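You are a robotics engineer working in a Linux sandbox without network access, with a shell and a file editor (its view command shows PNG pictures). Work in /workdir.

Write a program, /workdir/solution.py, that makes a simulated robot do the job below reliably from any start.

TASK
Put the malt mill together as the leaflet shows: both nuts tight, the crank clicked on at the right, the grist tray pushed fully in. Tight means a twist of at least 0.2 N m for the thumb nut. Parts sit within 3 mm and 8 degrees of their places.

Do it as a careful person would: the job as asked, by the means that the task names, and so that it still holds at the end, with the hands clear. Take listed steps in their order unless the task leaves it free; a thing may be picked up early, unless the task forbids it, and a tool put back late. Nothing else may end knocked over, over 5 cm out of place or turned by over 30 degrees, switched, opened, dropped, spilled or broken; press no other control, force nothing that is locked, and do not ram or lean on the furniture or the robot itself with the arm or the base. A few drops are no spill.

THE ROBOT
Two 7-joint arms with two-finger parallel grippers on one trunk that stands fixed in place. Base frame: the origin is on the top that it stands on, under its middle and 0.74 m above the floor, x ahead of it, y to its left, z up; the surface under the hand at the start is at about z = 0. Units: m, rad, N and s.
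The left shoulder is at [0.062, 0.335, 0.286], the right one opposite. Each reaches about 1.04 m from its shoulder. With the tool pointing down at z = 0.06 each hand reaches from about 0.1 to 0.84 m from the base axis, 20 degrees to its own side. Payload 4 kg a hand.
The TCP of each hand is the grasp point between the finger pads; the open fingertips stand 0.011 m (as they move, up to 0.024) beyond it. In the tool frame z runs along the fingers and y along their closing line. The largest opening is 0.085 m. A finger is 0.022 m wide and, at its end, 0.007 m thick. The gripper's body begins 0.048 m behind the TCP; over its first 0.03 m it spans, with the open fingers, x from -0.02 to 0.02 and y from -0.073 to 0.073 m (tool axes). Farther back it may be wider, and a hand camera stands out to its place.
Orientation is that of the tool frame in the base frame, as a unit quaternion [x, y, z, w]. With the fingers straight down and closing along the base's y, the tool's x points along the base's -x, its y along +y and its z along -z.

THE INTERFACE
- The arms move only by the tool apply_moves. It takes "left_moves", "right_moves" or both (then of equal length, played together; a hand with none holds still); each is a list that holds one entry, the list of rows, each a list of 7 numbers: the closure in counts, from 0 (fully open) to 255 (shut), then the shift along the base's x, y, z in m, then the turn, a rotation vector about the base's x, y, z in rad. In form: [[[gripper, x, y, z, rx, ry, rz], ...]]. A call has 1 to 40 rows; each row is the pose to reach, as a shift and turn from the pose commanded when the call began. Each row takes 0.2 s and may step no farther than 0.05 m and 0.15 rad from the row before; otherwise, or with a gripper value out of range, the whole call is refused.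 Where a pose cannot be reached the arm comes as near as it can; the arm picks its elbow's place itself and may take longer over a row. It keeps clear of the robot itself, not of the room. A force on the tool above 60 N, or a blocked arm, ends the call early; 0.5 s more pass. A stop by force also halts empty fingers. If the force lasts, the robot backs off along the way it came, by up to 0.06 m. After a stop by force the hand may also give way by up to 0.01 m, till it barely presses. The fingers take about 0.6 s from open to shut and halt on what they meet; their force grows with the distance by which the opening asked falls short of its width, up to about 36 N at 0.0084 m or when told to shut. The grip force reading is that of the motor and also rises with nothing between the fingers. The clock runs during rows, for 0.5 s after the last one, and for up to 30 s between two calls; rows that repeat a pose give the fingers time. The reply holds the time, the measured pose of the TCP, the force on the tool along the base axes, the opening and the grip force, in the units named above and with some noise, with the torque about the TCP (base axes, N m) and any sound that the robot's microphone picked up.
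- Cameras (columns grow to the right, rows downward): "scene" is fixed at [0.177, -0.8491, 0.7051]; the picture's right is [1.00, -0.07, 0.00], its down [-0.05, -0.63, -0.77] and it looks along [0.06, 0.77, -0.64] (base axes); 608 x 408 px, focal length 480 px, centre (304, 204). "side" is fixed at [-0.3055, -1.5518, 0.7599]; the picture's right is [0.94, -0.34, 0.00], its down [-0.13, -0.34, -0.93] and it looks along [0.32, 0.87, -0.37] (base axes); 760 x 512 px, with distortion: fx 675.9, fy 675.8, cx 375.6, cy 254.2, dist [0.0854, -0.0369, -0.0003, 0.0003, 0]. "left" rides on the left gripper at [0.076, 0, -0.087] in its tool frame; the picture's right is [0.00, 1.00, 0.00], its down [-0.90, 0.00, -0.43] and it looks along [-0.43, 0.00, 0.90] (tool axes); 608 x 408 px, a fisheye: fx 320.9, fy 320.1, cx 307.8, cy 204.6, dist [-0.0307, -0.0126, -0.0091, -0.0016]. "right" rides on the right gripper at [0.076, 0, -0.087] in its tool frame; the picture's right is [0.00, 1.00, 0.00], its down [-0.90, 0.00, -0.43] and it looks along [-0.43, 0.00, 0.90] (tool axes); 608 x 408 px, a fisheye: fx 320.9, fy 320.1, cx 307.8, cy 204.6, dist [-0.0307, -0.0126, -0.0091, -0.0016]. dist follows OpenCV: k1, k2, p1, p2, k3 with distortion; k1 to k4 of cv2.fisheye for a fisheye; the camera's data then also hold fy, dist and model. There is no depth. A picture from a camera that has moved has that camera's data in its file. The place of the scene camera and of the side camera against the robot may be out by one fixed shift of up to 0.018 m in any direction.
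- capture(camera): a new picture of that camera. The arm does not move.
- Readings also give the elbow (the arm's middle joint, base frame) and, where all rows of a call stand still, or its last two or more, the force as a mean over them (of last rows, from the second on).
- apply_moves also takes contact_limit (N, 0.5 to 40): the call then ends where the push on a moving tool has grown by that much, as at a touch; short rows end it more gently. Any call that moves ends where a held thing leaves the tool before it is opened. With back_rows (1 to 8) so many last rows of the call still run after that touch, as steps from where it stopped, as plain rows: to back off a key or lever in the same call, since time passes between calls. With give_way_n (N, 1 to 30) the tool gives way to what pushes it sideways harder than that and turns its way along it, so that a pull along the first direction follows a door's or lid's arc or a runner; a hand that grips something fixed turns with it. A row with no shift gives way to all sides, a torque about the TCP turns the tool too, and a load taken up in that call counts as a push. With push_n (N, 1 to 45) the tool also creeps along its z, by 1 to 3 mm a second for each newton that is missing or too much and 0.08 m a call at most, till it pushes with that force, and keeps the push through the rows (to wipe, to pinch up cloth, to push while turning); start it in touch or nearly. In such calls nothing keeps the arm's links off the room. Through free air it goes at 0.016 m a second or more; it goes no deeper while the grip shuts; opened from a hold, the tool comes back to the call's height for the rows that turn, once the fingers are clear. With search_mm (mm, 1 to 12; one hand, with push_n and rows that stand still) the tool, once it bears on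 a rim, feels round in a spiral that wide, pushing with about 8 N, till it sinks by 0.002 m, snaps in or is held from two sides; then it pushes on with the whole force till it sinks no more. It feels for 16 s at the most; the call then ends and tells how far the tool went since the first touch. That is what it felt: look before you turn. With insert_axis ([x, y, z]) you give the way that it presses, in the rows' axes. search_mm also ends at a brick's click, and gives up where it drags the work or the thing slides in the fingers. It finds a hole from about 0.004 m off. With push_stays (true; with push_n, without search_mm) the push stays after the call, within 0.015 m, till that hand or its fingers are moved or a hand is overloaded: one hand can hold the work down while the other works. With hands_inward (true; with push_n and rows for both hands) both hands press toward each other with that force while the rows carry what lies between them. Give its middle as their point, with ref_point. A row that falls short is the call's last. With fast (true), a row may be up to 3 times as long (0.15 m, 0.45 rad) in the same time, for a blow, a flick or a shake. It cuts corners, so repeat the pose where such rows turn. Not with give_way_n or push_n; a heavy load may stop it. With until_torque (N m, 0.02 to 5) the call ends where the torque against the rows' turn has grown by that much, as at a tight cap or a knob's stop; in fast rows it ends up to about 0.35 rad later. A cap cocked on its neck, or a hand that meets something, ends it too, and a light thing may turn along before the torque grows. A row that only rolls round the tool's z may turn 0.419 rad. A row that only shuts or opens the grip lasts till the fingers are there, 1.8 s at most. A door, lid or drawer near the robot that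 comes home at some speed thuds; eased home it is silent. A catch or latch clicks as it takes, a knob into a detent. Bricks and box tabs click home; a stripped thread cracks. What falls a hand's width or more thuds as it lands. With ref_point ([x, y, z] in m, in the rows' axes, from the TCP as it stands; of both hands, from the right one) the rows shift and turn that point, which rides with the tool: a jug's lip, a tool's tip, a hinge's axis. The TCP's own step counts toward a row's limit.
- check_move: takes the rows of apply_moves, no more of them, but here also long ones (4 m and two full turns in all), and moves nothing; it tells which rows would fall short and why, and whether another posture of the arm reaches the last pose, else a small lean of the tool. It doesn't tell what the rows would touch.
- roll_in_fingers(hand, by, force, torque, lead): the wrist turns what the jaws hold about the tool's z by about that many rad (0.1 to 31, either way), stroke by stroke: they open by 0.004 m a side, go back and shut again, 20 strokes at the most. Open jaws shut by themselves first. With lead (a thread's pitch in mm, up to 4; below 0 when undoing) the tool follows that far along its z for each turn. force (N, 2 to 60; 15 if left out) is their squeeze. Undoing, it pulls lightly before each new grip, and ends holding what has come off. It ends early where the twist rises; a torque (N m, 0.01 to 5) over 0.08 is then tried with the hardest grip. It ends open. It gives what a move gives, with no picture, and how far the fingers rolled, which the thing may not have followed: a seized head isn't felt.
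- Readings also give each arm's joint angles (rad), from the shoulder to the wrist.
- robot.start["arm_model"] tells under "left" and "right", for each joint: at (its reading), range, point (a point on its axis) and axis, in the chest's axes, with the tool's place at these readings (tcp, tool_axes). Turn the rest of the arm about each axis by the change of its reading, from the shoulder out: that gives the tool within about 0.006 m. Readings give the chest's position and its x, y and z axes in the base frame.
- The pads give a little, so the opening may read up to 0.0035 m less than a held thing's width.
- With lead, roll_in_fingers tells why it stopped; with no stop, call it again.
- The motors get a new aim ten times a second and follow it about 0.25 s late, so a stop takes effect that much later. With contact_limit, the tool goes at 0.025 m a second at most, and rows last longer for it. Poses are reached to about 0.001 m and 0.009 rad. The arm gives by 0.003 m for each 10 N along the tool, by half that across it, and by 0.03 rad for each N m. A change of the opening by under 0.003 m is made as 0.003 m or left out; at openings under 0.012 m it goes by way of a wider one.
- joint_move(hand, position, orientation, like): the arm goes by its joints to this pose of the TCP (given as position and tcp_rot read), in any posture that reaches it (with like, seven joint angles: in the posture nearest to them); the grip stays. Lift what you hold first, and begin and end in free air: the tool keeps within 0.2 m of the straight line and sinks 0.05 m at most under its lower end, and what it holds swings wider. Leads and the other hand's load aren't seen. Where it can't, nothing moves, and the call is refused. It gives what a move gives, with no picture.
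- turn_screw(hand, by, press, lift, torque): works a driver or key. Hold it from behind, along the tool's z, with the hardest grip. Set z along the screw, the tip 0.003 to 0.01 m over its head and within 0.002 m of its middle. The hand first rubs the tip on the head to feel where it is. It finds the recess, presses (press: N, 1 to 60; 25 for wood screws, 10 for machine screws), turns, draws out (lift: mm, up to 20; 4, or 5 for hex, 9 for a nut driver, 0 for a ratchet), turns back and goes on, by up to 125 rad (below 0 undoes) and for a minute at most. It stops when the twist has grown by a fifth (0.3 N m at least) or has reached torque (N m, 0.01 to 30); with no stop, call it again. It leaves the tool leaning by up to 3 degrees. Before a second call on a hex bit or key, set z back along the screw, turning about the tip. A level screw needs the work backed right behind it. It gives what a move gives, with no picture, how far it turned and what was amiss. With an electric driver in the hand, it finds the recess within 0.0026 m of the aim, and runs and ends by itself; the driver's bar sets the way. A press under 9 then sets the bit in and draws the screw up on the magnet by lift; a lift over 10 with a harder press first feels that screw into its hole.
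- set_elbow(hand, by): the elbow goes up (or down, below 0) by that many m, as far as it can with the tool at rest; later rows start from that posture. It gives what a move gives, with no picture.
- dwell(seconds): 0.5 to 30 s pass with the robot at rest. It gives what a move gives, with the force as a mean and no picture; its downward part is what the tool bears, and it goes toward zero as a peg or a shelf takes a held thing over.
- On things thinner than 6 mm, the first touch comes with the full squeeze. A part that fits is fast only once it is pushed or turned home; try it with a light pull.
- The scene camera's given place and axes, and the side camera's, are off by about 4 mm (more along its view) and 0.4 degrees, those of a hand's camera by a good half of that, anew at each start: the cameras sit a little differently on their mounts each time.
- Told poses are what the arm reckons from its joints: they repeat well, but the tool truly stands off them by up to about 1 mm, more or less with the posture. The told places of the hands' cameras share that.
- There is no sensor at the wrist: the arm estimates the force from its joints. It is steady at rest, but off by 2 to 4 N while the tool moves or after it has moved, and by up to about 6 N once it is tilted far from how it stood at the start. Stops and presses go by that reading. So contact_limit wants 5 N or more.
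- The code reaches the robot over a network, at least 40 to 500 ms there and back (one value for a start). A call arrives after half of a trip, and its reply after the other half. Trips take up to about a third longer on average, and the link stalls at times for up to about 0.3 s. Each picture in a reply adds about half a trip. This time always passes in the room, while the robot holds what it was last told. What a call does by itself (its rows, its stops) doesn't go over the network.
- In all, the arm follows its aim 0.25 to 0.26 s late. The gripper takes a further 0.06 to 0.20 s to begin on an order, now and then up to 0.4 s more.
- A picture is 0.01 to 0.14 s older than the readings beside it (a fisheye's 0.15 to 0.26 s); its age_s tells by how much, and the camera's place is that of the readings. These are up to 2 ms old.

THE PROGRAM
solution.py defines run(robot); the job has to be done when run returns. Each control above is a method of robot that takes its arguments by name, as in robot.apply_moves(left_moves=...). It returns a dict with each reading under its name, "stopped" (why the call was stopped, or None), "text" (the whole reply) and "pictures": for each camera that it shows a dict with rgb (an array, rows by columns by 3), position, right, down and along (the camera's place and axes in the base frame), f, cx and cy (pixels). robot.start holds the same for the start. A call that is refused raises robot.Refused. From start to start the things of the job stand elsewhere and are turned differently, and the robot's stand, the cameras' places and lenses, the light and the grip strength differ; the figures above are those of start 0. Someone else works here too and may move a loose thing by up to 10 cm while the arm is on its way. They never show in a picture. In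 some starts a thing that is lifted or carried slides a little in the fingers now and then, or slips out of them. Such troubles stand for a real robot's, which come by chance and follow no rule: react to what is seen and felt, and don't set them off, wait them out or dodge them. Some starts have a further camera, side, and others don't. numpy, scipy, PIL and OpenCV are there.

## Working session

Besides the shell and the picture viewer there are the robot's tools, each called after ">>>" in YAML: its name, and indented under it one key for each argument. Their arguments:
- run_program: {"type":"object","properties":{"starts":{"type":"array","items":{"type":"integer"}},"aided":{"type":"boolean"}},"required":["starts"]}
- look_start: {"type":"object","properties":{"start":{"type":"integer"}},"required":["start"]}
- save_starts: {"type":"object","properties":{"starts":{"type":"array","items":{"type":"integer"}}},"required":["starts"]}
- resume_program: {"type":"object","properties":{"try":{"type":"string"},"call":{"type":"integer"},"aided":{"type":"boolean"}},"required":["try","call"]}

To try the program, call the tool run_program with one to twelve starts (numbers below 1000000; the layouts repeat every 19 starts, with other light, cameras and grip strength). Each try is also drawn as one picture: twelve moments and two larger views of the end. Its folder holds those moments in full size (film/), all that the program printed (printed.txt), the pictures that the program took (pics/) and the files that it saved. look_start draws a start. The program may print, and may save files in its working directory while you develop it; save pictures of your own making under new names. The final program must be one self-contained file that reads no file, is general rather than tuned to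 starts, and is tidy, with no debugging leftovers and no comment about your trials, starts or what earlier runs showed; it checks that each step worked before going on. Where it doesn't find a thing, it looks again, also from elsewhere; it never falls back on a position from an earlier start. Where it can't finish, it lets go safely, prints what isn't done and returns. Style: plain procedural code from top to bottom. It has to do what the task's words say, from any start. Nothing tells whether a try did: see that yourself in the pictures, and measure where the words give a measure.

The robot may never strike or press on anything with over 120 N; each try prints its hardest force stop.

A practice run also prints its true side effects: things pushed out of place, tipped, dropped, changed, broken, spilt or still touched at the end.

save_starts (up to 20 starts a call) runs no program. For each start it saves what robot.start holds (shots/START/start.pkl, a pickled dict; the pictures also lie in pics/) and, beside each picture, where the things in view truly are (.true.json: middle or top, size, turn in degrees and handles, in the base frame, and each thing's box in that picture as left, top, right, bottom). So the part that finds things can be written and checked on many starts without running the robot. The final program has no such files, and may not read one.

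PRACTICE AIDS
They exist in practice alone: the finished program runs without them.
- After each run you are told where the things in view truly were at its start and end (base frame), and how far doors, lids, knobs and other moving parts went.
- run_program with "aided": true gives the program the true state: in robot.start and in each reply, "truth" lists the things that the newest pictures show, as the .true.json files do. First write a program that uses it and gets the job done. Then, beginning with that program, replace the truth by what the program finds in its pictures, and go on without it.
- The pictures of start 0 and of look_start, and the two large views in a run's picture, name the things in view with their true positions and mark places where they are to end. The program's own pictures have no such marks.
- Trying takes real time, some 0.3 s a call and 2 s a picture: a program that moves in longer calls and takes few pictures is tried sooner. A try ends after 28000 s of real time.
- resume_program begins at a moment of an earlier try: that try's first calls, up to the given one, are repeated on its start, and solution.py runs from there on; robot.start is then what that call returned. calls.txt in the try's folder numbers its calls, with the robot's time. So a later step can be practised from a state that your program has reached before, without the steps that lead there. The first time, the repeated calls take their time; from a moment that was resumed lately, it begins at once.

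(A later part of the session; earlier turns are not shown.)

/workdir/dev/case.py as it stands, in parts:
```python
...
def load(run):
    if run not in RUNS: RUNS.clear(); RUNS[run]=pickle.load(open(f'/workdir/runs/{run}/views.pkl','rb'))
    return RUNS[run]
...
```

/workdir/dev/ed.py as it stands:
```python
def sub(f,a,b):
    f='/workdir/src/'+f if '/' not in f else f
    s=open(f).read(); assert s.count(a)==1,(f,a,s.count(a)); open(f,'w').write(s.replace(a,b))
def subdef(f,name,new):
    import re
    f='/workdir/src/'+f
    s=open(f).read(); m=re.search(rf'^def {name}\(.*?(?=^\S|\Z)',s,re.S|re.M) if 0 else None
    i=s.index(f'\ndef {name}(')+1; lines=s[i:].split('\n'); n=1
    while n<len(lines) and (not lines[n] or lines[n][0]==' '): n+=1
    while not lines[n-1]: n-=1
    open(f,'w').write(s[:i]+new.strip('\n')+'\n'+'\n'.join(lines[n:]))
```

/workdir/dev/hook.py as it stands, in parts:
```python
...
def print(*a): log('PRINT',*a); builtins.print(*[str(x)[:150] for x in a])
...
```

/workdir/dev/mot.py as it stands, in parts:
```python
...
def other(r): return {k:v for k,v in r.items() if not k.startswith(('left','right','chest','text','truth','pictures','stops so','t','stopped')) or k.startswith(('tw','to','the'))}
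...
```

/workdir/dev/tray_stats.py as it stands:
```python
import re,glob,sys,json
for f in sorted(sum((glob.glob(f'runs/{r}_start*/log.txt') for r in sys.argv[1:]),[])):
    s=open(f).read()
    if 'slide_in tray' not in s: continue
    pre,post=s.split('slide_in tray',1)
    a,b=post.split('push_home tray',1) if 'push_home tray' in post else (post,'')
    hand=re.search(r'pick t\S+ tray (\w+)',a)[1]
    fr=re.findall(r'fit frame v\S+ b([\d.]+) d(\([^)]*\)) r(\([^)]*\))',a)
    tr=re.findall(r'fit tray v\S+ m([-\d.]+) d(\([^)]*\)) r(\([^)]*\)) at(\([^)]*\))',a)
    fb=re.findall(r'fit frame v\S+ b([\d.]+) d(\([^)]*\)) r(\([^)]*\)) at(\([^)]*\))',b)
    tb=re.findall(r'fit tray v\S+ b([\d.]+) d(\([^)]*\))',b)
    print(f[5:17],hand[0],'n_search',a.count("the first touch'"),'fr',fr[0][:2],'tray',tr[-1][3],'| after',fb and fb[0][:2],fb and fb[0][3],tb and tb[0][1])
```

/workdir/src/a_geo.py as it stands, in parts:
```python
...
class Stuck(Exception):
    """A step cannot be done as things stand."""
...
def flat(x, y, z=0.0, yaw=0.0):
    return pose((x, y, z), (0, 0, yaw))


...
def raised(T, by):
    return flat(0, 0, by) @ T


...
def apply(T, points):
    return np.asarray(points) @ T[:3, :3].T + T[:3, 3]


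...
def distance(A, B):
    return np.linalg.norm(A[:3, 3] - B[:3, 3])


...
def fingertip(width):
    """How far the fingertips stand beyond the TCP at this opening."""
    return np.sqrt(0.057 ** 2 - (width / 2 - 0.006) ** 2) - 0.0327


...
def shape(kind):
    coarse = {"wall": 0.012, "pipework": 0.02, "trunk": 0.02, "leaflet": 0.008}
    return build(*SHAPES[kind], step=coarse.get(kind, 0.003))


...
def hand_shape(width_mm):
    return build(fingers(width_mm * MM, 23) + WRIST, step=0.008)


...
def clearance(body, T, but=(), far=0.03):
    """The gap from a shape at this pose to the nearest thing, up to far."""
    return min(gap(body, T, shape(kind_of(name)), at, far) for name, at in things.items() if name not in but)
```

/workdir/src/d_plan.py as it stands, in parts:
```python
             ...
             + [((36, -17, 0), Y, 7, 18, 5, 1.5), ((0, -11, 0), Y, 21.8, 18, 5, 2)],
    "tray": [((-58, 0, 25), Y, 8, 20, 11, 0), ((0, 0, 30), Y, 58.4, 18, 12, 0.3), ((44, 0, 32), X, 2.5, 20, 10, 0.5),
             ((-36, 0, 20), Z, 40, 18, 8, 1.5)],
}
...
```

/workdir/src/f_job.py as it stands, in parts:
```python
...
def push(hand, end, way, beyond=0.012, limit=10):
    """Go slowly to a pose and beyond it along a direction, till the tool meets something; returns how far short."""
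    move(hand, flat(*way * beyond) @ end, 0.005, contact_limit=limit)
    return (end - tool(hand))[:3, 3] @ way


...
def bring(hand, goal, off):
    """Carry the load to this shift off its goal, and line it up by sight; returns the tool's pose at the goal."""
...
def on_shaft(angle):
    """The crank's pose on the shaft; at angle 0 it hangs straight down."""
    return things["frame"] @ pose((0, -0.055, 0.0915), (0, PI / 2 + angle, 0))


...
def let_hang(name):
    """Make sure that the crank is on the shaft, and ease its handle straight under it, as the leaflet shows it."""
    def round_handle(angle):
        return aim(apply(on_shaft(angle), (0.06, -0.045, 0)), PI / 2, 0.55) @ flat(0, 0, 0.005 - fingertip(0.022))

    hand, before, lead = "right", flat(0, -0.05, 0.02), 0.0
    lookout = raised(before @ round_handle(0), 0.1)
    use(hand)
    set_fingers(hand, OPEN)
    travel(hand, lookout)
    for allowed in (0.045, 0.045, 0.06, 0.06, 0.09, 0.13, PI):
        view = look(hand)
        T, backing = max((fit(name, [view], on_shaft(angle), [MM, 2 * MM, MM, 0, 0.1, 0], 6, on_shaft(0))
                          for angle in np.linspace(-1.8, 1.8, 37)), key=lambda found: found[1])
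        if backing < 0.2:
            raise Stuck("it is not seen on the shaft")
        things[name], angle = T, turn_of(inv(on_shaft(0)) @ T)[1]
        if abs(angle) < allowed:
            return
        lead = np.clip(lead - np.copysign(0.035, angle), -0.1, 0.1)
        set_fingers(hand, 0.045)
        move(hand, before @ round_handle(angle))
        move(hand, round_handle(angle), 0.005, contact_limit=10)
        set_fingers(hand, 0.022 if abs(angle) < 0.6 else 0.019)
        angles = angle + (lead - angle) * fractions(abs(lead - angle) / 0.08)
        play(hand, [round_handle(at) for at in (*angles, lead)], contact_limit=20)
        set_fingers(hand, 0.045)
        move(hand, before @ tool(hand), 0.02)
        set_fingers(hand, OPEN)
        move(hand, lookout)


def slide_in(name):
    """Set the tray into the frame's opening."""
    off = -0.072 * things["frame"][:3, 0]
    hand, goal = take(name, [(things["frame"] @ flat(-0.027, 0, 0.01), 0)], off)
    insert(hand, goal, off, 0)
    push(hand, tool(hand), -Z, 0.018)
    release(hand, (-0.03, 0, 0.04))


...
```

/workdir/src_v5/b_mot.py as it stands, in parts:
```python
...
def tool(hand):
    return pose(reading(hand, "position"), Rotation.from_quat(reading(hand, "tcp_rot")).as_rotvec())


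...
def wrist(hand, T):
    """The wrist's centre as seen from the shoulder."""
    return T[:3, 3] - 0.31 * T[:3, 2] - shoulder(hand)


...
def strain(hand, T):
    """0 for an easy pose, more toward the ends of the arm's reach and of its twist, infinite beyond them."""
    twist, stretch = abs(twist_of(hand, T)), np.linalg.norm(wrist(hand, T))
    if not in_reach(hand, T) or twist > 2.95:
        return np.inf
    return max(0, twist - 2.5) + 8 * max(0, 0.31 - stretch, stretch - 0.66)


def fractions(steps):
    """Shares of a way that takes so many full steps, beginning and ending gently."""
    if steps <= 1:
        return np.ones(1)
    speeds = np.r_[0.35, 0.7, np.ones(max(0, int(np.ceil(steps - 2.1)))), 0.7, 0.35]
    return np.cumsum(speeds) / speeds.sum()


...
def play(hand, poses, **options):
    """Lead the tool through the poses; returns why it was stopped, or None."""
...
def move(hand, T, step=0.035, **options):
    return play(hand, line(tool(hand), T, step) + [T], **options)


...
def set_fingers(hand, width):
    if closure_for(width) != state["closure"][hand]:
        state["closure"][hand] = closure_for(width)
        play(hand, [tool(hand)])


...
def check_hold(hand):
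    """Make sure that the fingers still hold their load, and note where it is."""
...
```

```bash
cd /workdir; sed -i "s/'fr',fr\[0\]\[:2\],'tray',tr\[-1\]\[3\]/'fr',fr and fr[0][:2],'tray',tr and tr[-1][3]/" dev/tray_stats.py; python dev/tray_stats.py 030 031 032 036
```

```text
031_start138 l n_search 0 fr ('0.00', '(0.0,0.0,0.0)') tray [] | after ('0.54', '(-0.1,-0.4,-0.2)') (397.4,69.7,-0.2) (0.2,0.0,-0.9)
031_start139 r n_search 0 fr ('0.00', '(0.0,0.0,0.0)') tray [] | after ('0.59', '(1.1,-1.2,-0.1)') (397.6,19.0,-0.1) (1.8,-2.1,-0.3)
031_start140 l n_search 0 fr ('0.58', '(0.1,-0.5,0.2)') tray [] | after ('0.53', '(0.5,-0.1,-0.3)') (347.8,21.1,-0.3) (0.3,-0.5,-1.5)
031_start141 r n_search 3 fr ('0.46', '(0.9,0.9,-0.1)') tray [] | after ('0.57', '(1.7,1.2,-0.4)') (298.3,20.7,-0.4) (1.2,1.3,-1.4)
031_start142 l n_search 0 fr ('0.70', '(-0.1,-0.5,0.1)') tray [] | after ('0.54', '(-0.4,-0.0,-0.1)') (397.1,-30.2,-0.1) (-0.3,-0.3,-1.6)
031_start143 r n_search 1 fr ('0.60', '(-0.7,0.8,-0.1)') tray [] | after ('0.55', '(-0.0,0.8,0.3)') (347.4,-79.5,0.3) (-1.6,1.0,-1.3)
031_start145 r n_search 0 fr ('0.00', '(0.0,0.0,0.0)') tray [] | after ('0.57', '(-0.8,0.1,-0.0)') (346.0,19.7,-0.0) (0.4,1.4,-0.5)
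031_start146 r n_search 0 fr ('0.00', '(0.0,0.0,0.0)') tray [] | after ('0.56', '(0.9,1.6,-0.1)') (397.7,-29.2,-0.1) (0.6,1.7,-1.0)
031_start147 l n_search 0 fr ('0.00', '(0.0,0.0,0.0)') tray [] | after ('0.57', '(0.2,-0.1,-0.2)') (397.6,70.8,-0.2) (1.4,-0.3,-1.2)
031_start148 l n_search 0 fr ('0.00', '(0.0,0.0,0.0)') tray [] | after ('0.58', '(0.7,0.0,-0.2)') (397.2,70.3,-0.2) (-0.2,0.0,-1.1)
031_start149 r n_search 0 fr ('0.00', '(0.0,0.0,0.0)') tray [] | after ('0.60', '(0.3,-0.1,-0.1)') (397.9,-29.6,-0.1) (1.1,-1.0,-2.2)
032_start150 r n_search 0 fr ('0.00', '(0.0,0.0,0.0)') tray (300.4,-30.9,10.0) | after ('0.53', '(-0.4,-1.7,-0.1)') (397.7,-31.3,-0.1) (0.1,-0.8,-0.6)
032_start151 r n_search 1 fr ('0.00', '(0.0,0.0,0.0)') tray (249.5,-80.1,10.4) | after ('0.63', '(0.8,-0.8,-0.0)') (347.8,-80.3,-0.0) (0.8,-2.1,-0.7)
032_start152 r n_search 0 fr ('0.00', '(0.0,0.0,0.0)') tray (296.9,-29.8,9.6) | after ('0.56', '(-1.7,0.5,0.2)') (396.2,-29.8,0.2) (-1.3,1.8,-0.3)
032_start153 r n_search 0 fr ('0.00', '(0.0,0.0,0.0)') tray (298.9,69.8,10.0) | after ('0.62', '(0.3,-0.6,0.1)') (397.4,70.0,0.1) (0.6,0.3,-0.6)
032_start154 r n_search 0 fr ('0.00', '(0.0,0.0,0.0)') tray (300.6,18.9,10.5) | after ('0.52', '(-1.3,-0.4,-0.0)') (396.0,19.3,-0.0) (-0.6,0.6,-1.0)
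032_start155 r n_search 0 fr ('0.00', '(0.0,0.0,0.0)') tray (299.9,68.5,8.4) | after ('0.50', '(0.4,0.2,-0.3)') (398.0,69.8,-0.3) (0.4,-1.1,-1.5)
032_start156 r n_search 0 fr ('0.00', '(0.0,0.0,0.0)') tray (301.9,69.6,12.1) | after ('0.56', '(0.4,0.4,0.0)') (398.2,69.8,0.0) (0.5,0.2,-1.2)
032_start157 l n_search 0 fr ('0.00', '(0.0,0.0,0.0)') tray (298.2,68.9,10.4) | after ('0.55', '(-0.2,-0.1,-0.0)') (396.3,69.6,-0.0) (0.1,-0.5,-0.9)
032_start158 r n_search 0 fr ('0.00', '(0.0,0.0,0.0)') tray (300.1,21.0,9.2) | after ('0.56', '(0.1,0.3,0.2)') (397.3,19.8,0.2) (1.0,1.1,-1.0)
032_start159 l n_search 0 fr ('0.00', '(0.0,0.0,0.0)') tray (247.7,20.3,9.9) | after ('0.50', '(-1.8,-0.1,-0.2)') (346.4,19.5,-0.2) (-1.4,0.9,-0.9)
032_start160 r n_search 0 fr ('0.37', '(0.2,1.1,-0.1)') tray (198.4,20.0,9.6) | after ('0.55', '(0.7,1.1,-0.2)') (297.7,20.6,-0.2) (-0.0,0.7,-1.1)
032_start161 l n_search 0 fr ('0.72', '(0.1,-0.2,0.4)') tray (296.6,-28.8,9.3) | after ('0.55', '(0.2,-0.1,0.1)') (396.5,-30.0,0.1) (-0.2,0.2,-1.1)
036_start174 r n_search 0 fr ('0.00', '(0.0,0.0,0.0)') tray (299.8,70.2,8.6) | after ('0.62', '(0.6,0.1,-0.4)') (397.4,70.5,-0.4) (0.4,1.2,-1.5)
036_start175 r n_search 7 fr ('0.00', '(0.0,0.0,0.0)') tray (300.6,69.2,10.8) | after ('0.54', '(0.3,-2.0,-0.4)') (397.6,68.7,-0.4) (-0.0,-3.5,-1.7)
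036_start176 l n_search 0 fr ('0.00', '(0.0,0.0,0.0)') tray (299.4,69.0,11.2) | after ('0.56', '(-0.1,0.4,0.2)') (397.5,69.5,0.2) (0.5,-0.3,-0.0)
036_start177 r n_search 0 fr ('0.00', '(0.0,0.0,0.0)') tray (298.8,18.5,9.5) | after ('0.63', '(0.4,-1.7,-0.4)') (397.9,18.7,-0.4) (0.3,-2.3,-1.6)
036_start178 l n_search 0 fr ('0.61', '(0.1,0.1,0.0)') tray (249.5,18.9,9.2) | after ('0.60', '(0.1,-0.2,0.3)') (347.9,19.1,0.3) (0.6,-1.0,0.1)
036_start179 r n_search 0 fr ('0.47', '(-0.7,-1.1,0.2)') tray (197.5,18.7,8.4) | after ('0.56', '(-0.6,-1.7,-0.4)') (297.2,18.2,-0.4) (-0.5,-2.7,0.1)
036_start180 l n_search 0 fr ('0.76', '(0.7,0.2,0.1)') tray (298.5,-30.4,9.1) | after ('0.57', '(0.8,-0.2,0.2)') (397.9,-30.4,0.2) (0.6,-1.0,-1.2)
036_start181 r n_search 0 fr ('0.52', '(0.8,-0.8,0.1)') tray (246.6,-79.8,7.6) | after ('0.52', '(2.0,-1.0,0.3)') (348.6,-80.9,0.3) (2.1,-1.4,0.2)
036_start182 r n_search 0 fr ('0.00', '(0.0,0.0,0.0)') tray (300.5,-30.3,11.1) | after ('0.51', '(1.7,-0.7,-0.0)') (397.8,-30.4,-0.0) (1.5,-0.3,-1.4)
036_start183 r n_search 0 fr ('0.00', '(0.0,0.0,0.0)') tray (251.0,19.0,10.2) | after ('0.51', '(0.2,-2.2,-0.1)') (347.5,18.4,-0.1) (-0.1,-1.4,-1.3)
036_start184 r n_search 0 fr ('0.00', '(0.0,0.0,0.0)') tray (301.4,-30.1,10.0) | after ('0.51', '(0.3,-1.7,0.5)') (398.0,-30.8,0.5) (1.2,-1.1,-0.4)
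036_start185 l n_search 1 fr ('0.00', '(0.0,0.0,0.0)') tray (300.4,68.6,11.1) | after ('0.54', '(-0.0,-0.1,0.2)') (397.6,69.1,0.2) (1.3,-0.9,-0.2)
```

```bash
cd /workdir; cp -r src src_v6; cat > /tmp/e1.py <<'E'
exec(open('/workdir/dev/ed.py').read())
subdef('f_job.py','insert','''
def insert(hand, goal, off, beyond=0.012, aside=0.0):
    """Lead the load to its goal from this shift off it.

    Where it catches, feel for the way in; then look again, and aim so much to the one side and to the other."""
    way = -off / np.linalg.norm(off)
    for side in (0, -1, 1):
        end = bring(hand, goal @ flat(0, side * aside), off)
        short = push(hand, end, way, beyond)
        check_hold(hand)
        if short > 2.5 * MM:
            play(hand, [tool(hand)] * 2, search_mm=3, push_n=10, insert_axis=way.tolist())
            check_hold(hand)
        short = (end - tool(hand))[:3, 3] @ way
        if short < 2.5 * MM:
            return
        move(hand, flat(*off + way * short) @ tool(hand), 0.015)
    raise Stuck("it does not go in")
''')
sub('f_job.py','insert(hand, goal, off, 0)\n','insert(hand, goal, off, beyond=0, aside=2.5 * MM)\n')
sub('f_job.py','''    def round_handle(angle):
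        return aim(apply(on_shaft(angle), (0.06, -0.045, 0)), PI / 2, 0.55) @''','''    def round_handle(angle, pitch=0.35):
        return aim(apply(on_shaft(angle), (0.06, -0.045, 0)), PI / 2, pitch) @''')
sub('f_job.py','raised(before @ round_handle(0), 0.1)','raised(before @ round_handle(0, 0.55), 0.1)')
sub('f_job.py','''        set_fingers(hand, 0.022 if abs(angle) < 0.6 else 0.019)
        angles = angle + (lead - angle) * fractions(abs(lead - angle) / 0.08)
        play(hand, [round_handle(at) for at in (*angles, lead)], contact_limit=20)
        set_fingers(hand, 0.045)
''','''        if distance(tool(hand), round_handle(angle)) < 5 * MM:
            set_fingers(hand, 0.022 if abs(angle) < 0.6 else 0.019)
            angles = angle + (lead - angle) * fractions(abs(lead - angle) / 0.08)
            play(hand, [round_handle(at) for at in (*angles, lead)], contact_limit=20)
            set_fingers(hand, 0.045)
''')
sub('d_plan.py','"tray": [((-58, 0, 25), Y, 8, 20, 11, 0), ((0, 0, 30), Y, 58.4, 18, 12, 0.3), ((44, 0, 32), X, 2.5, 20, 10, 0.5),\n             ((-36','"tray": [((-59.5, 0, 25), Y, 8, 20, 11, 0), ((0, 0, 30), Y, 58.4, 18, 12, 0.3), ((44, 0, 32), X, 2.5, 20, 10, 0.5),\n             ((-36')
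E
python /tmp/e1.py; awk 'length>120' src/*.py
cat > /tmp/t1.py <<'E'
exec(open('/workdir/dev/load.py').read())
for F in ((0.297,0.02),(0.347,-0.08),(0.397,0.07),(0.347,0.02),(0.397,-0.03)):
    things.clear(); things['frame']=f=flat(*F)
    things['hopper']=f@flat(0.021,0,0.11); things['guard']=f@flat(0.021,0,0.174); things['roller']=f@flat(0,0,0.0915)
    things['nut 1']=f@flat(-0.021,-0.04,0.11); things['cap 1']=f@flat(0,-0.04,0.098)
    for pitch in (0.35,0.4,0.55):
        def rh(angle): return aim(apply(on_shaft(angle), (0.06, -0.045, 0)), PI / 2, pitch) @ flat(0, 0, 0.005 - fingertip(0.022))
        out=[]
        for a in (-1.7,-1.2,-0.6,0,0.6,1.2,1.7):
            T=rh(a); B=flat(0,-0.05,0.02)@T
            cr=gap(hand_shape(45),T,shape('crank'),on_shaft(a),0.03)
            out.append(f"{a}: c{clearance(hand_shape(45),T)/MM:.0f}/{cr/MM:.0f} r{np.linalg.norm(wrist('right',B)):.3f}")
        print(F,pitch,' | '.join(out))
E
python /tmp/t1.py
```

```text
(0.297, 0.02) 0.35 -1.7: c17/12 r0.340 | -1.2: c10/12 r0.325 | -0.6: c16/11 r0.297 | 0: c19/12 r0.263 | 0.6: c16/11 r0.237 | 1.2: c10/12 r0.231 | 1.7: c17/12 r0.244
(0.297, 0.02) 0.4 -1.7: c21/12 r0.334 | -1.2: c13/12 r0.319 | -0.6: c18/12 r0.291 | 0: c24/12 r0.257 | 0.6: c18/12 r0.229 | 1.2: c13/12 r0.222 | 1.7: c21/12 r0.235
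(0.297, 0.02) 0.55 -1.7: c30/12 r0.317 | -1.2: c22/12 r0.305 | -0.6: c24/12 r0.277 | 0: c29/12 r0.242 | 0.6: c24/12 r0.212 | 1.2: c22/12 r0.201 | 1.7: c30/12 r0.212
(0.347, -0.08) 0.35 -1.7: c17/12 r0.373 | -1.2: c10/12 r0.359 | -0.6: c16/11 r0.330 | 0: c19/12 r0.295 | 0.6: c16/11 r0.265 | 1.2: c10/12 r0.256 | 1.7: c17/12 r0.267
(0.347, -0.08) 0.4 -1.7: c21/12 r0.371 | -1.2: c13/12 r0.358 | -0.6: c18/12 r0.329 | 0: c24/12 r0.294 | 0.6: c18/12 r0.264 | 1.2: c13/12 r0.254 | 1.7: c21/12 r0.265
(0.347, -0.08) 0.55 -1.7: c30/12 r0.369 | -1.2: c22/12 r0.358 | -0.6: c24/12 r0.331 | 0: c29/12 r0.296 | 0.6: c24/12 r0.266 | 1.2: c22/12 r0.253 | 1.7: c30/12 r0.261
(0.397, 0.07) 0.35 -1.7: c17/12 r0.443 | -1.2: c10/12 r0.431 | -0.6: c16/11 r0.404 | 0: c19/12 r0.371 | 0.6: c16/11 r0.344 | 1.2: c10/12 r0.333 | 1.7: c17/12 r0.341
(0.397, 0.07) 0.4 -1.7: c21/12 r0.436 | -1.2: c13/12 r0.425 | -0.6: c18/12 r0.398 | 0: c24/12 r0.365 | 0.6: c18/12 r0.336 | 1.2: c13/12 r0.325 | 1.7: c21/12 r0.333
(0.397, 0.07) 0.55 -1.7: c30/12 r0.419 | -1.2: c22/12 r0.408 | -0.6: c24/12 r0.382 | 0: c29/12 r0.348 | 0.6: c24/12 r0.317 | 1.2: c22/12 r0.303 | 1.7: c30/12 r0.309
(0.347, 0.02) 0.35 -1.7: c17/12 r0.384 | -1.2: c10/12 r0.371 | -0.6: c16/11 r0.343 | 0: c19/12 r0.309 | 0.6: c16/11 r0.281 | 1.2: c10/12 r0.272 | 1.7: c17/12 r0.282
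(0.347, 0.02) 0.4 -1.7: c21/12 r0.378 | -1.2: c13/12 r0.365 | -0.6: c18/12 r0.337 | 0: c24/12 r0.303 | 0.6: c18/12 r0.274 | 1.2: c13/12 r0.264 | 1.7: c21/12 r0.274
(0.347, 0.02) 0.55 -1.7: c30/12 r0.364 | -1.2: c22/12 r0.353 | -0.6: c24/12 r0.326 | 0: c29/12 r0.291 | 0.6: c24/12 r0.260 | 1.2: c22/12 r0.246 | 1.7: c30/12 r0.255
(0.397, -0.03) 0.35 -1.7: c17/12 r0.422 | -1.2: c10/12 r0.409 | -0.6: c16/11 r0.381 | 0: c19/12 r0.346 | 0.6: c16/11 r0.316 | 1.2: c10/12 r0.304 | 1.7: c17/12 r0.313
(0.397, -0.03) 0.4 -1.7: c21/12 r0.418 | -1.2: c13/12 r0.406 | -0.6: c18/12 r0.378 | 0: c24/12 r0.343 | 0.6: c18/12 r0.312 | 1.2: c13/12 r0.300 | 1.7: c21/12 r0.309
(0.397, -0.03) 0.55 -1.7: c30/12 r0.411 | -1.2: c22/12 r0.400 | -0.6: c24/12 r0.374 | 0: c29/12 r0.339 | 0.6: c24/12 r0.307 | 1.2: c22/12 r0.292 | 1.7: c30/12 r0.299
```

```bash
cd /workdir; cat > /tmp/e2.py <<'E'
exec(open('/workdir/dev/ed.py').read())
sub('f_job.py','''    hand, before, lead = "right", flat(0, -0.05, 0.02), 0.0
    lookout = raised(before @ round_handle(0, 0.55), 0.1)
''','''    before, lead = flat(0, -0.05, 0.02), 0.0
    lookout = raised(before @ round_handle(0, 0.55), 0.1)
    hand = min(SIDE, key=lambda side: strain(side, lookout) + strain(side, before @ round_handle(1.2)))
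''')
E
python /tmp/e2.py; cat solution.py | head -40; cat dev/case.py | head -60; cat dev/mkstate.py; grep -n "persist" runs/036_start179/log.txt | tail -5; grep -n "" runs/036_start179/calls.txt | tail -3
cat > /tmp/t2.py <<'E'
exec(open('/workdir/dev/load.py').read())
for F in ((0.297,0.02),(0.347,-0.08),(0.397,0.07),(0.347,0.02),(0.397,-0.03),(0.397,0.02),(0.297,0.07),(0.297,-0.03),(0.347,0.07),(0.397,-0.08)):
    things.clear(); things['frame']=f=flat(*F)
    def rh(angle,pitch=0.35): return aim(apply(on_shaft(angle), (0.06, -0.045, 0)), PI / 2, pitch) @ flat(0, 0, 0.005 - fingertip(0.022))
    before=flat(0,-0.05,0.02); lookout=raised(before@rh(0,0.55),0.1)
    print(F,{s:(round(strain(s,lookout),2),round(strain(s,before@rh(1.2)),2)) for s in SIDE})
E
python /tmp/t2.py
```

```text
exec(open('/workdir/dev/load.py').read())
def run(robot):
    things.clear(); things['trunk']=np.eye(4); things.update(true_layout(start_no()))
    begin(robot); state.update(load=None,busy=None)
    for hand in SIDE:
        bearing, radius, _, twist = polar(hand, tool(hand), twist_now(hand))[:4]
        move(hand, from_polar(hand, bearing, min(radius, 0.36), 0.42, twist, 0, 0))
    def round_handle(angle,p): return aim(apply(on_shaft(angle), (0.06, -0.045, 0.0)), PI / 2, p) @ flat(0, 0, 0.005 - fingertip(0.022))
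    def say(tag,B): print(tag,'short',round(distance(tool(hand),B)/MM,1),state['readings']['t'],np.round(reading(hand,'joint angles'),2),[l[:300] for l in state['readings']['text'].split('\n') if not l.startswith(('left','right','chest','t:','truth'))])
    before=flat(0,-0.05,0.02); lookout=raised(before@round_handle(0,0.55),0.1)
    park('left'); hand='right'
    for p in (0.55,0.35):
        by_joints(hand,raised(parked(hand),0.02)); move(hand,parked(hand)); travel(hand,lookout); say('lookout',lookout)
        A,B=before@round_handle(0.15,p),round_handle(0.15,p)
        move(hand,A); say('before',A); print(feasible(hand,line(A,B)))
        for _ in range(2): move(hand,B,0.005,contact_limit=10); say('at',B)
        move(hand,A); move(hand,lookout); travel(hand,parked(hand))
# offline replay of closely() cases.  usage: case.py run [first close view id ...]
exec(open('/workdir/dev/load.py').read())
import sys,warnings,os
def m0(v): return '('+','.join(f'{x/MM:.0f}' for x in v)+')'
def tilt(T): return round(np.degrees(np.arccos(np.clip(T[2,2],-1,1))))
def middle_of(name,T): b=shape(kind_of(name)); return apply(T,(b['low']+b['high'])/2)
RUNS={}
def load(run):
    if run not in RUNS: RUNS.clear(); RUNS[run]=pickle.load(open(f'/workdir/runs/{run}/views.pkl','rb'))
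    return RUNS[run]
def view(run,i):
    v=dict(load(run)[0][i]); v['rgb']=cv2.imdecode(v['rgb'],1); return unpack([v])[0]
def restore(v): things.clear(); things.update(v['things']); state['mount']=v['mount']; state['laid out']=next(iter(RUNS.values()))[0][12]['things']
def far_views(run,ids):
    first=[view(run,i) for i in range(6)]; out=[]
    for i in ids:
        v=view(run,i); b=min(first,key=lambda w:np.abs(w['tool']-v['tool']).sum())
        if np.abs(b['tool']-v['tool']).max()<0.02: note_changes(v,b)
        out.append(v)
    return out
def setup(run,first):
    global look_round
    c=next(c for c in load(run)[2] if c['close'][:1]==[first])
    close=[view(run,i) for i in c['close']]; restore(close[0]); far=far_views(run,c['far'])
    if c['name'] in state['laid out']:
        first=box(*((bounds(c['name'],state['laid out'][c['name']])/MM+[[-5],[5]]).T.ravel()))
        for v in far: cv2.fillConvexPoly(v['fresh'],cv2.convexHull(pixels_of(v,first).round().astype(np.int32)),1)
    look_round=lambda *a:close
    return c,close,far
def place_of(c):
    mid,half,lift=c['place']
    return (mid,half,lift) if lift<0.1 else (mid,half,max(bounds(k,things[k])[1,2] for k in ('frame','hopper') if k in things))
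def crops(close,items,at,half=110,scale=2):
    ims=[]
    for v in close:
        im=draw(v,items,scale,0.8)[::-1,::-1]; u,w=(pixels_of(v,np.array(at))*scale).round().astype(int); h=half*scale
        ims.append(cv2.copyMakeBorder(im,900,900,900,900,0)[w+900-h:w+900+h,u+900-h:u+900+h])
    return np.hstack(ims+[ims[0]*0]*(3-len(ims)))
if __name__=='__main__':
    ims=[]
    for a in sys.argv[1:]:
        if '_' in a: run=a; continue
        c,close,far=setup(run,int(a)); name=c['name']; t0=time.time(); m,T=closely(name,far,c.get('last'),*place_of(c))
        print(run,a,name,m0(c['place'][0]),'->',round(m,2),T is not None and (m0(middle_of(name,T)),tilt(T)),'truth',[(m0(t[0]),t[2]) for t in c['truth'][-2:]],f'{time.time()-t0:.0f}s',flush=True)
        ims.append(crops(close,[(name,T)] if T is not None else [],c['place'][0]))
    cv2.imwrite('/workdir/pics/v.png',np.vstack(ims))
# mkstate.py run : survey replayed from a try's pictures, all parts but tray on their seats -> /tmp/state_RUN.pkl
exec(open('/workdir/dev/load.py').read())
import sys
for run in sys.argv[1:]:
    V=pic_views(run); things.clear(); things['trunk']=np.eye(4); state['mount']={h:np.eye(4) for h in SIDE}
    hi=V[:6]; find_frame(hi); find_leaflet(hi); calibrate('right',hi[4:]+V[6:9]); calibrate('left',hi[1:3]+V[9:12]); find_leaflet(hi); find_parts(hi)
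    laid=dict(things)
    for n in list(things):
        if kind_of(n) in SEATS:
            things[n]=things['frame']@flat(*np.array(SEATS[kind_of(n)][0][n.endswith('2')])*MM*[1,1,110/116 if 'nut' in n else 1])
    things['crank']=on_shaft(0)
    pickle.dump((things,state['mount'],laid,pack(hi)),open(f'/workdir/dev/state_{run}.pkl','wb'))
    for v in V[-16:-11]+V[-1:]:
        if v['hand']!='right' or v['tool'][2,3]>0.07: continue
        fs=[fit('crank',[v],on_shaft(a),[MM,2*MM,MM,0,0.1,0],6,on_shaft(0)) for a in np.linspace(-2,2,41)]
        print(run,v['id'],' '.join(f'{100*b:.0f}' for _,b in fs),'|',np.degrees(turn_of(inv(on_shaft(0))@max(fs,key=lambda f:f[1])[0])[1]).round(1))
128:persist t583.0 lower_in guard
143:persist t613.9 click_on crank
156:persist t652.1 let_hang crank
353:persist t738.0 slide_in tray
378:persist t819.2 push_home tray
424:424 841.7 s apply_moves
425:425 843.6 s joint_move
426:426 844.5 s apply_moves
(0.297, 0.02) {'left': (np.float64(0.28), 0), 'right': (np.float64(0.25), inf)}
(0.347, -0.08) {'left': (inf, inf), 'right': (0, np.float64(0.44))}
(0.397, 0.07) {'left': (np.float64(0.25), 0), 'right': (0, 0)}
(0.347, 0.02) {'left': (np.float64(0.42), 0), 'right': (0, np.float64(0.31))}
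(0.397, -0.03) {'left': (inf, np.float64(0.29)), 'right': (0, np.float64(0.05))}
(0.397, 0.02) {'left': (inf, 0), 'right': (0, 0)}
(0.297, 0.07) {'left': (0, 0), 'right': (np.float64(0.17), np.float64(0.44))}
(0.297, -0.03) {'left': (inf, np.float64(0.02)), 'right': (np.float64(0.26), inf)}
(0.347, 0.07) {'left': (np.float64(0.07), 0), 'right': (0, np.float64(0.14))}
(0.397, -0.08) {'left': (inf, inf), 'right': (0, np.float64(0.07))}
```

```bash
cd /workdir; cat > /tmp/e3.py <<'E'
exec(open('/workdir/dev/ed.py').read())
sub('f_job.py','strain(side, lookout) + strain(side, before @ round_handle(1.2)))','strain(side, lookout) + min(1, strain(side, before @ round_handle(1.2))))')
E
python /tmp/e3.py; awk 'length>120' src/*.py; echo "exec(open('/workdir/dev/hook.py').read())" > solution.py; cat src/*.py > /tmp/s.py; python -m py_compile /tmp/s.py
```

```text
(no output)
```

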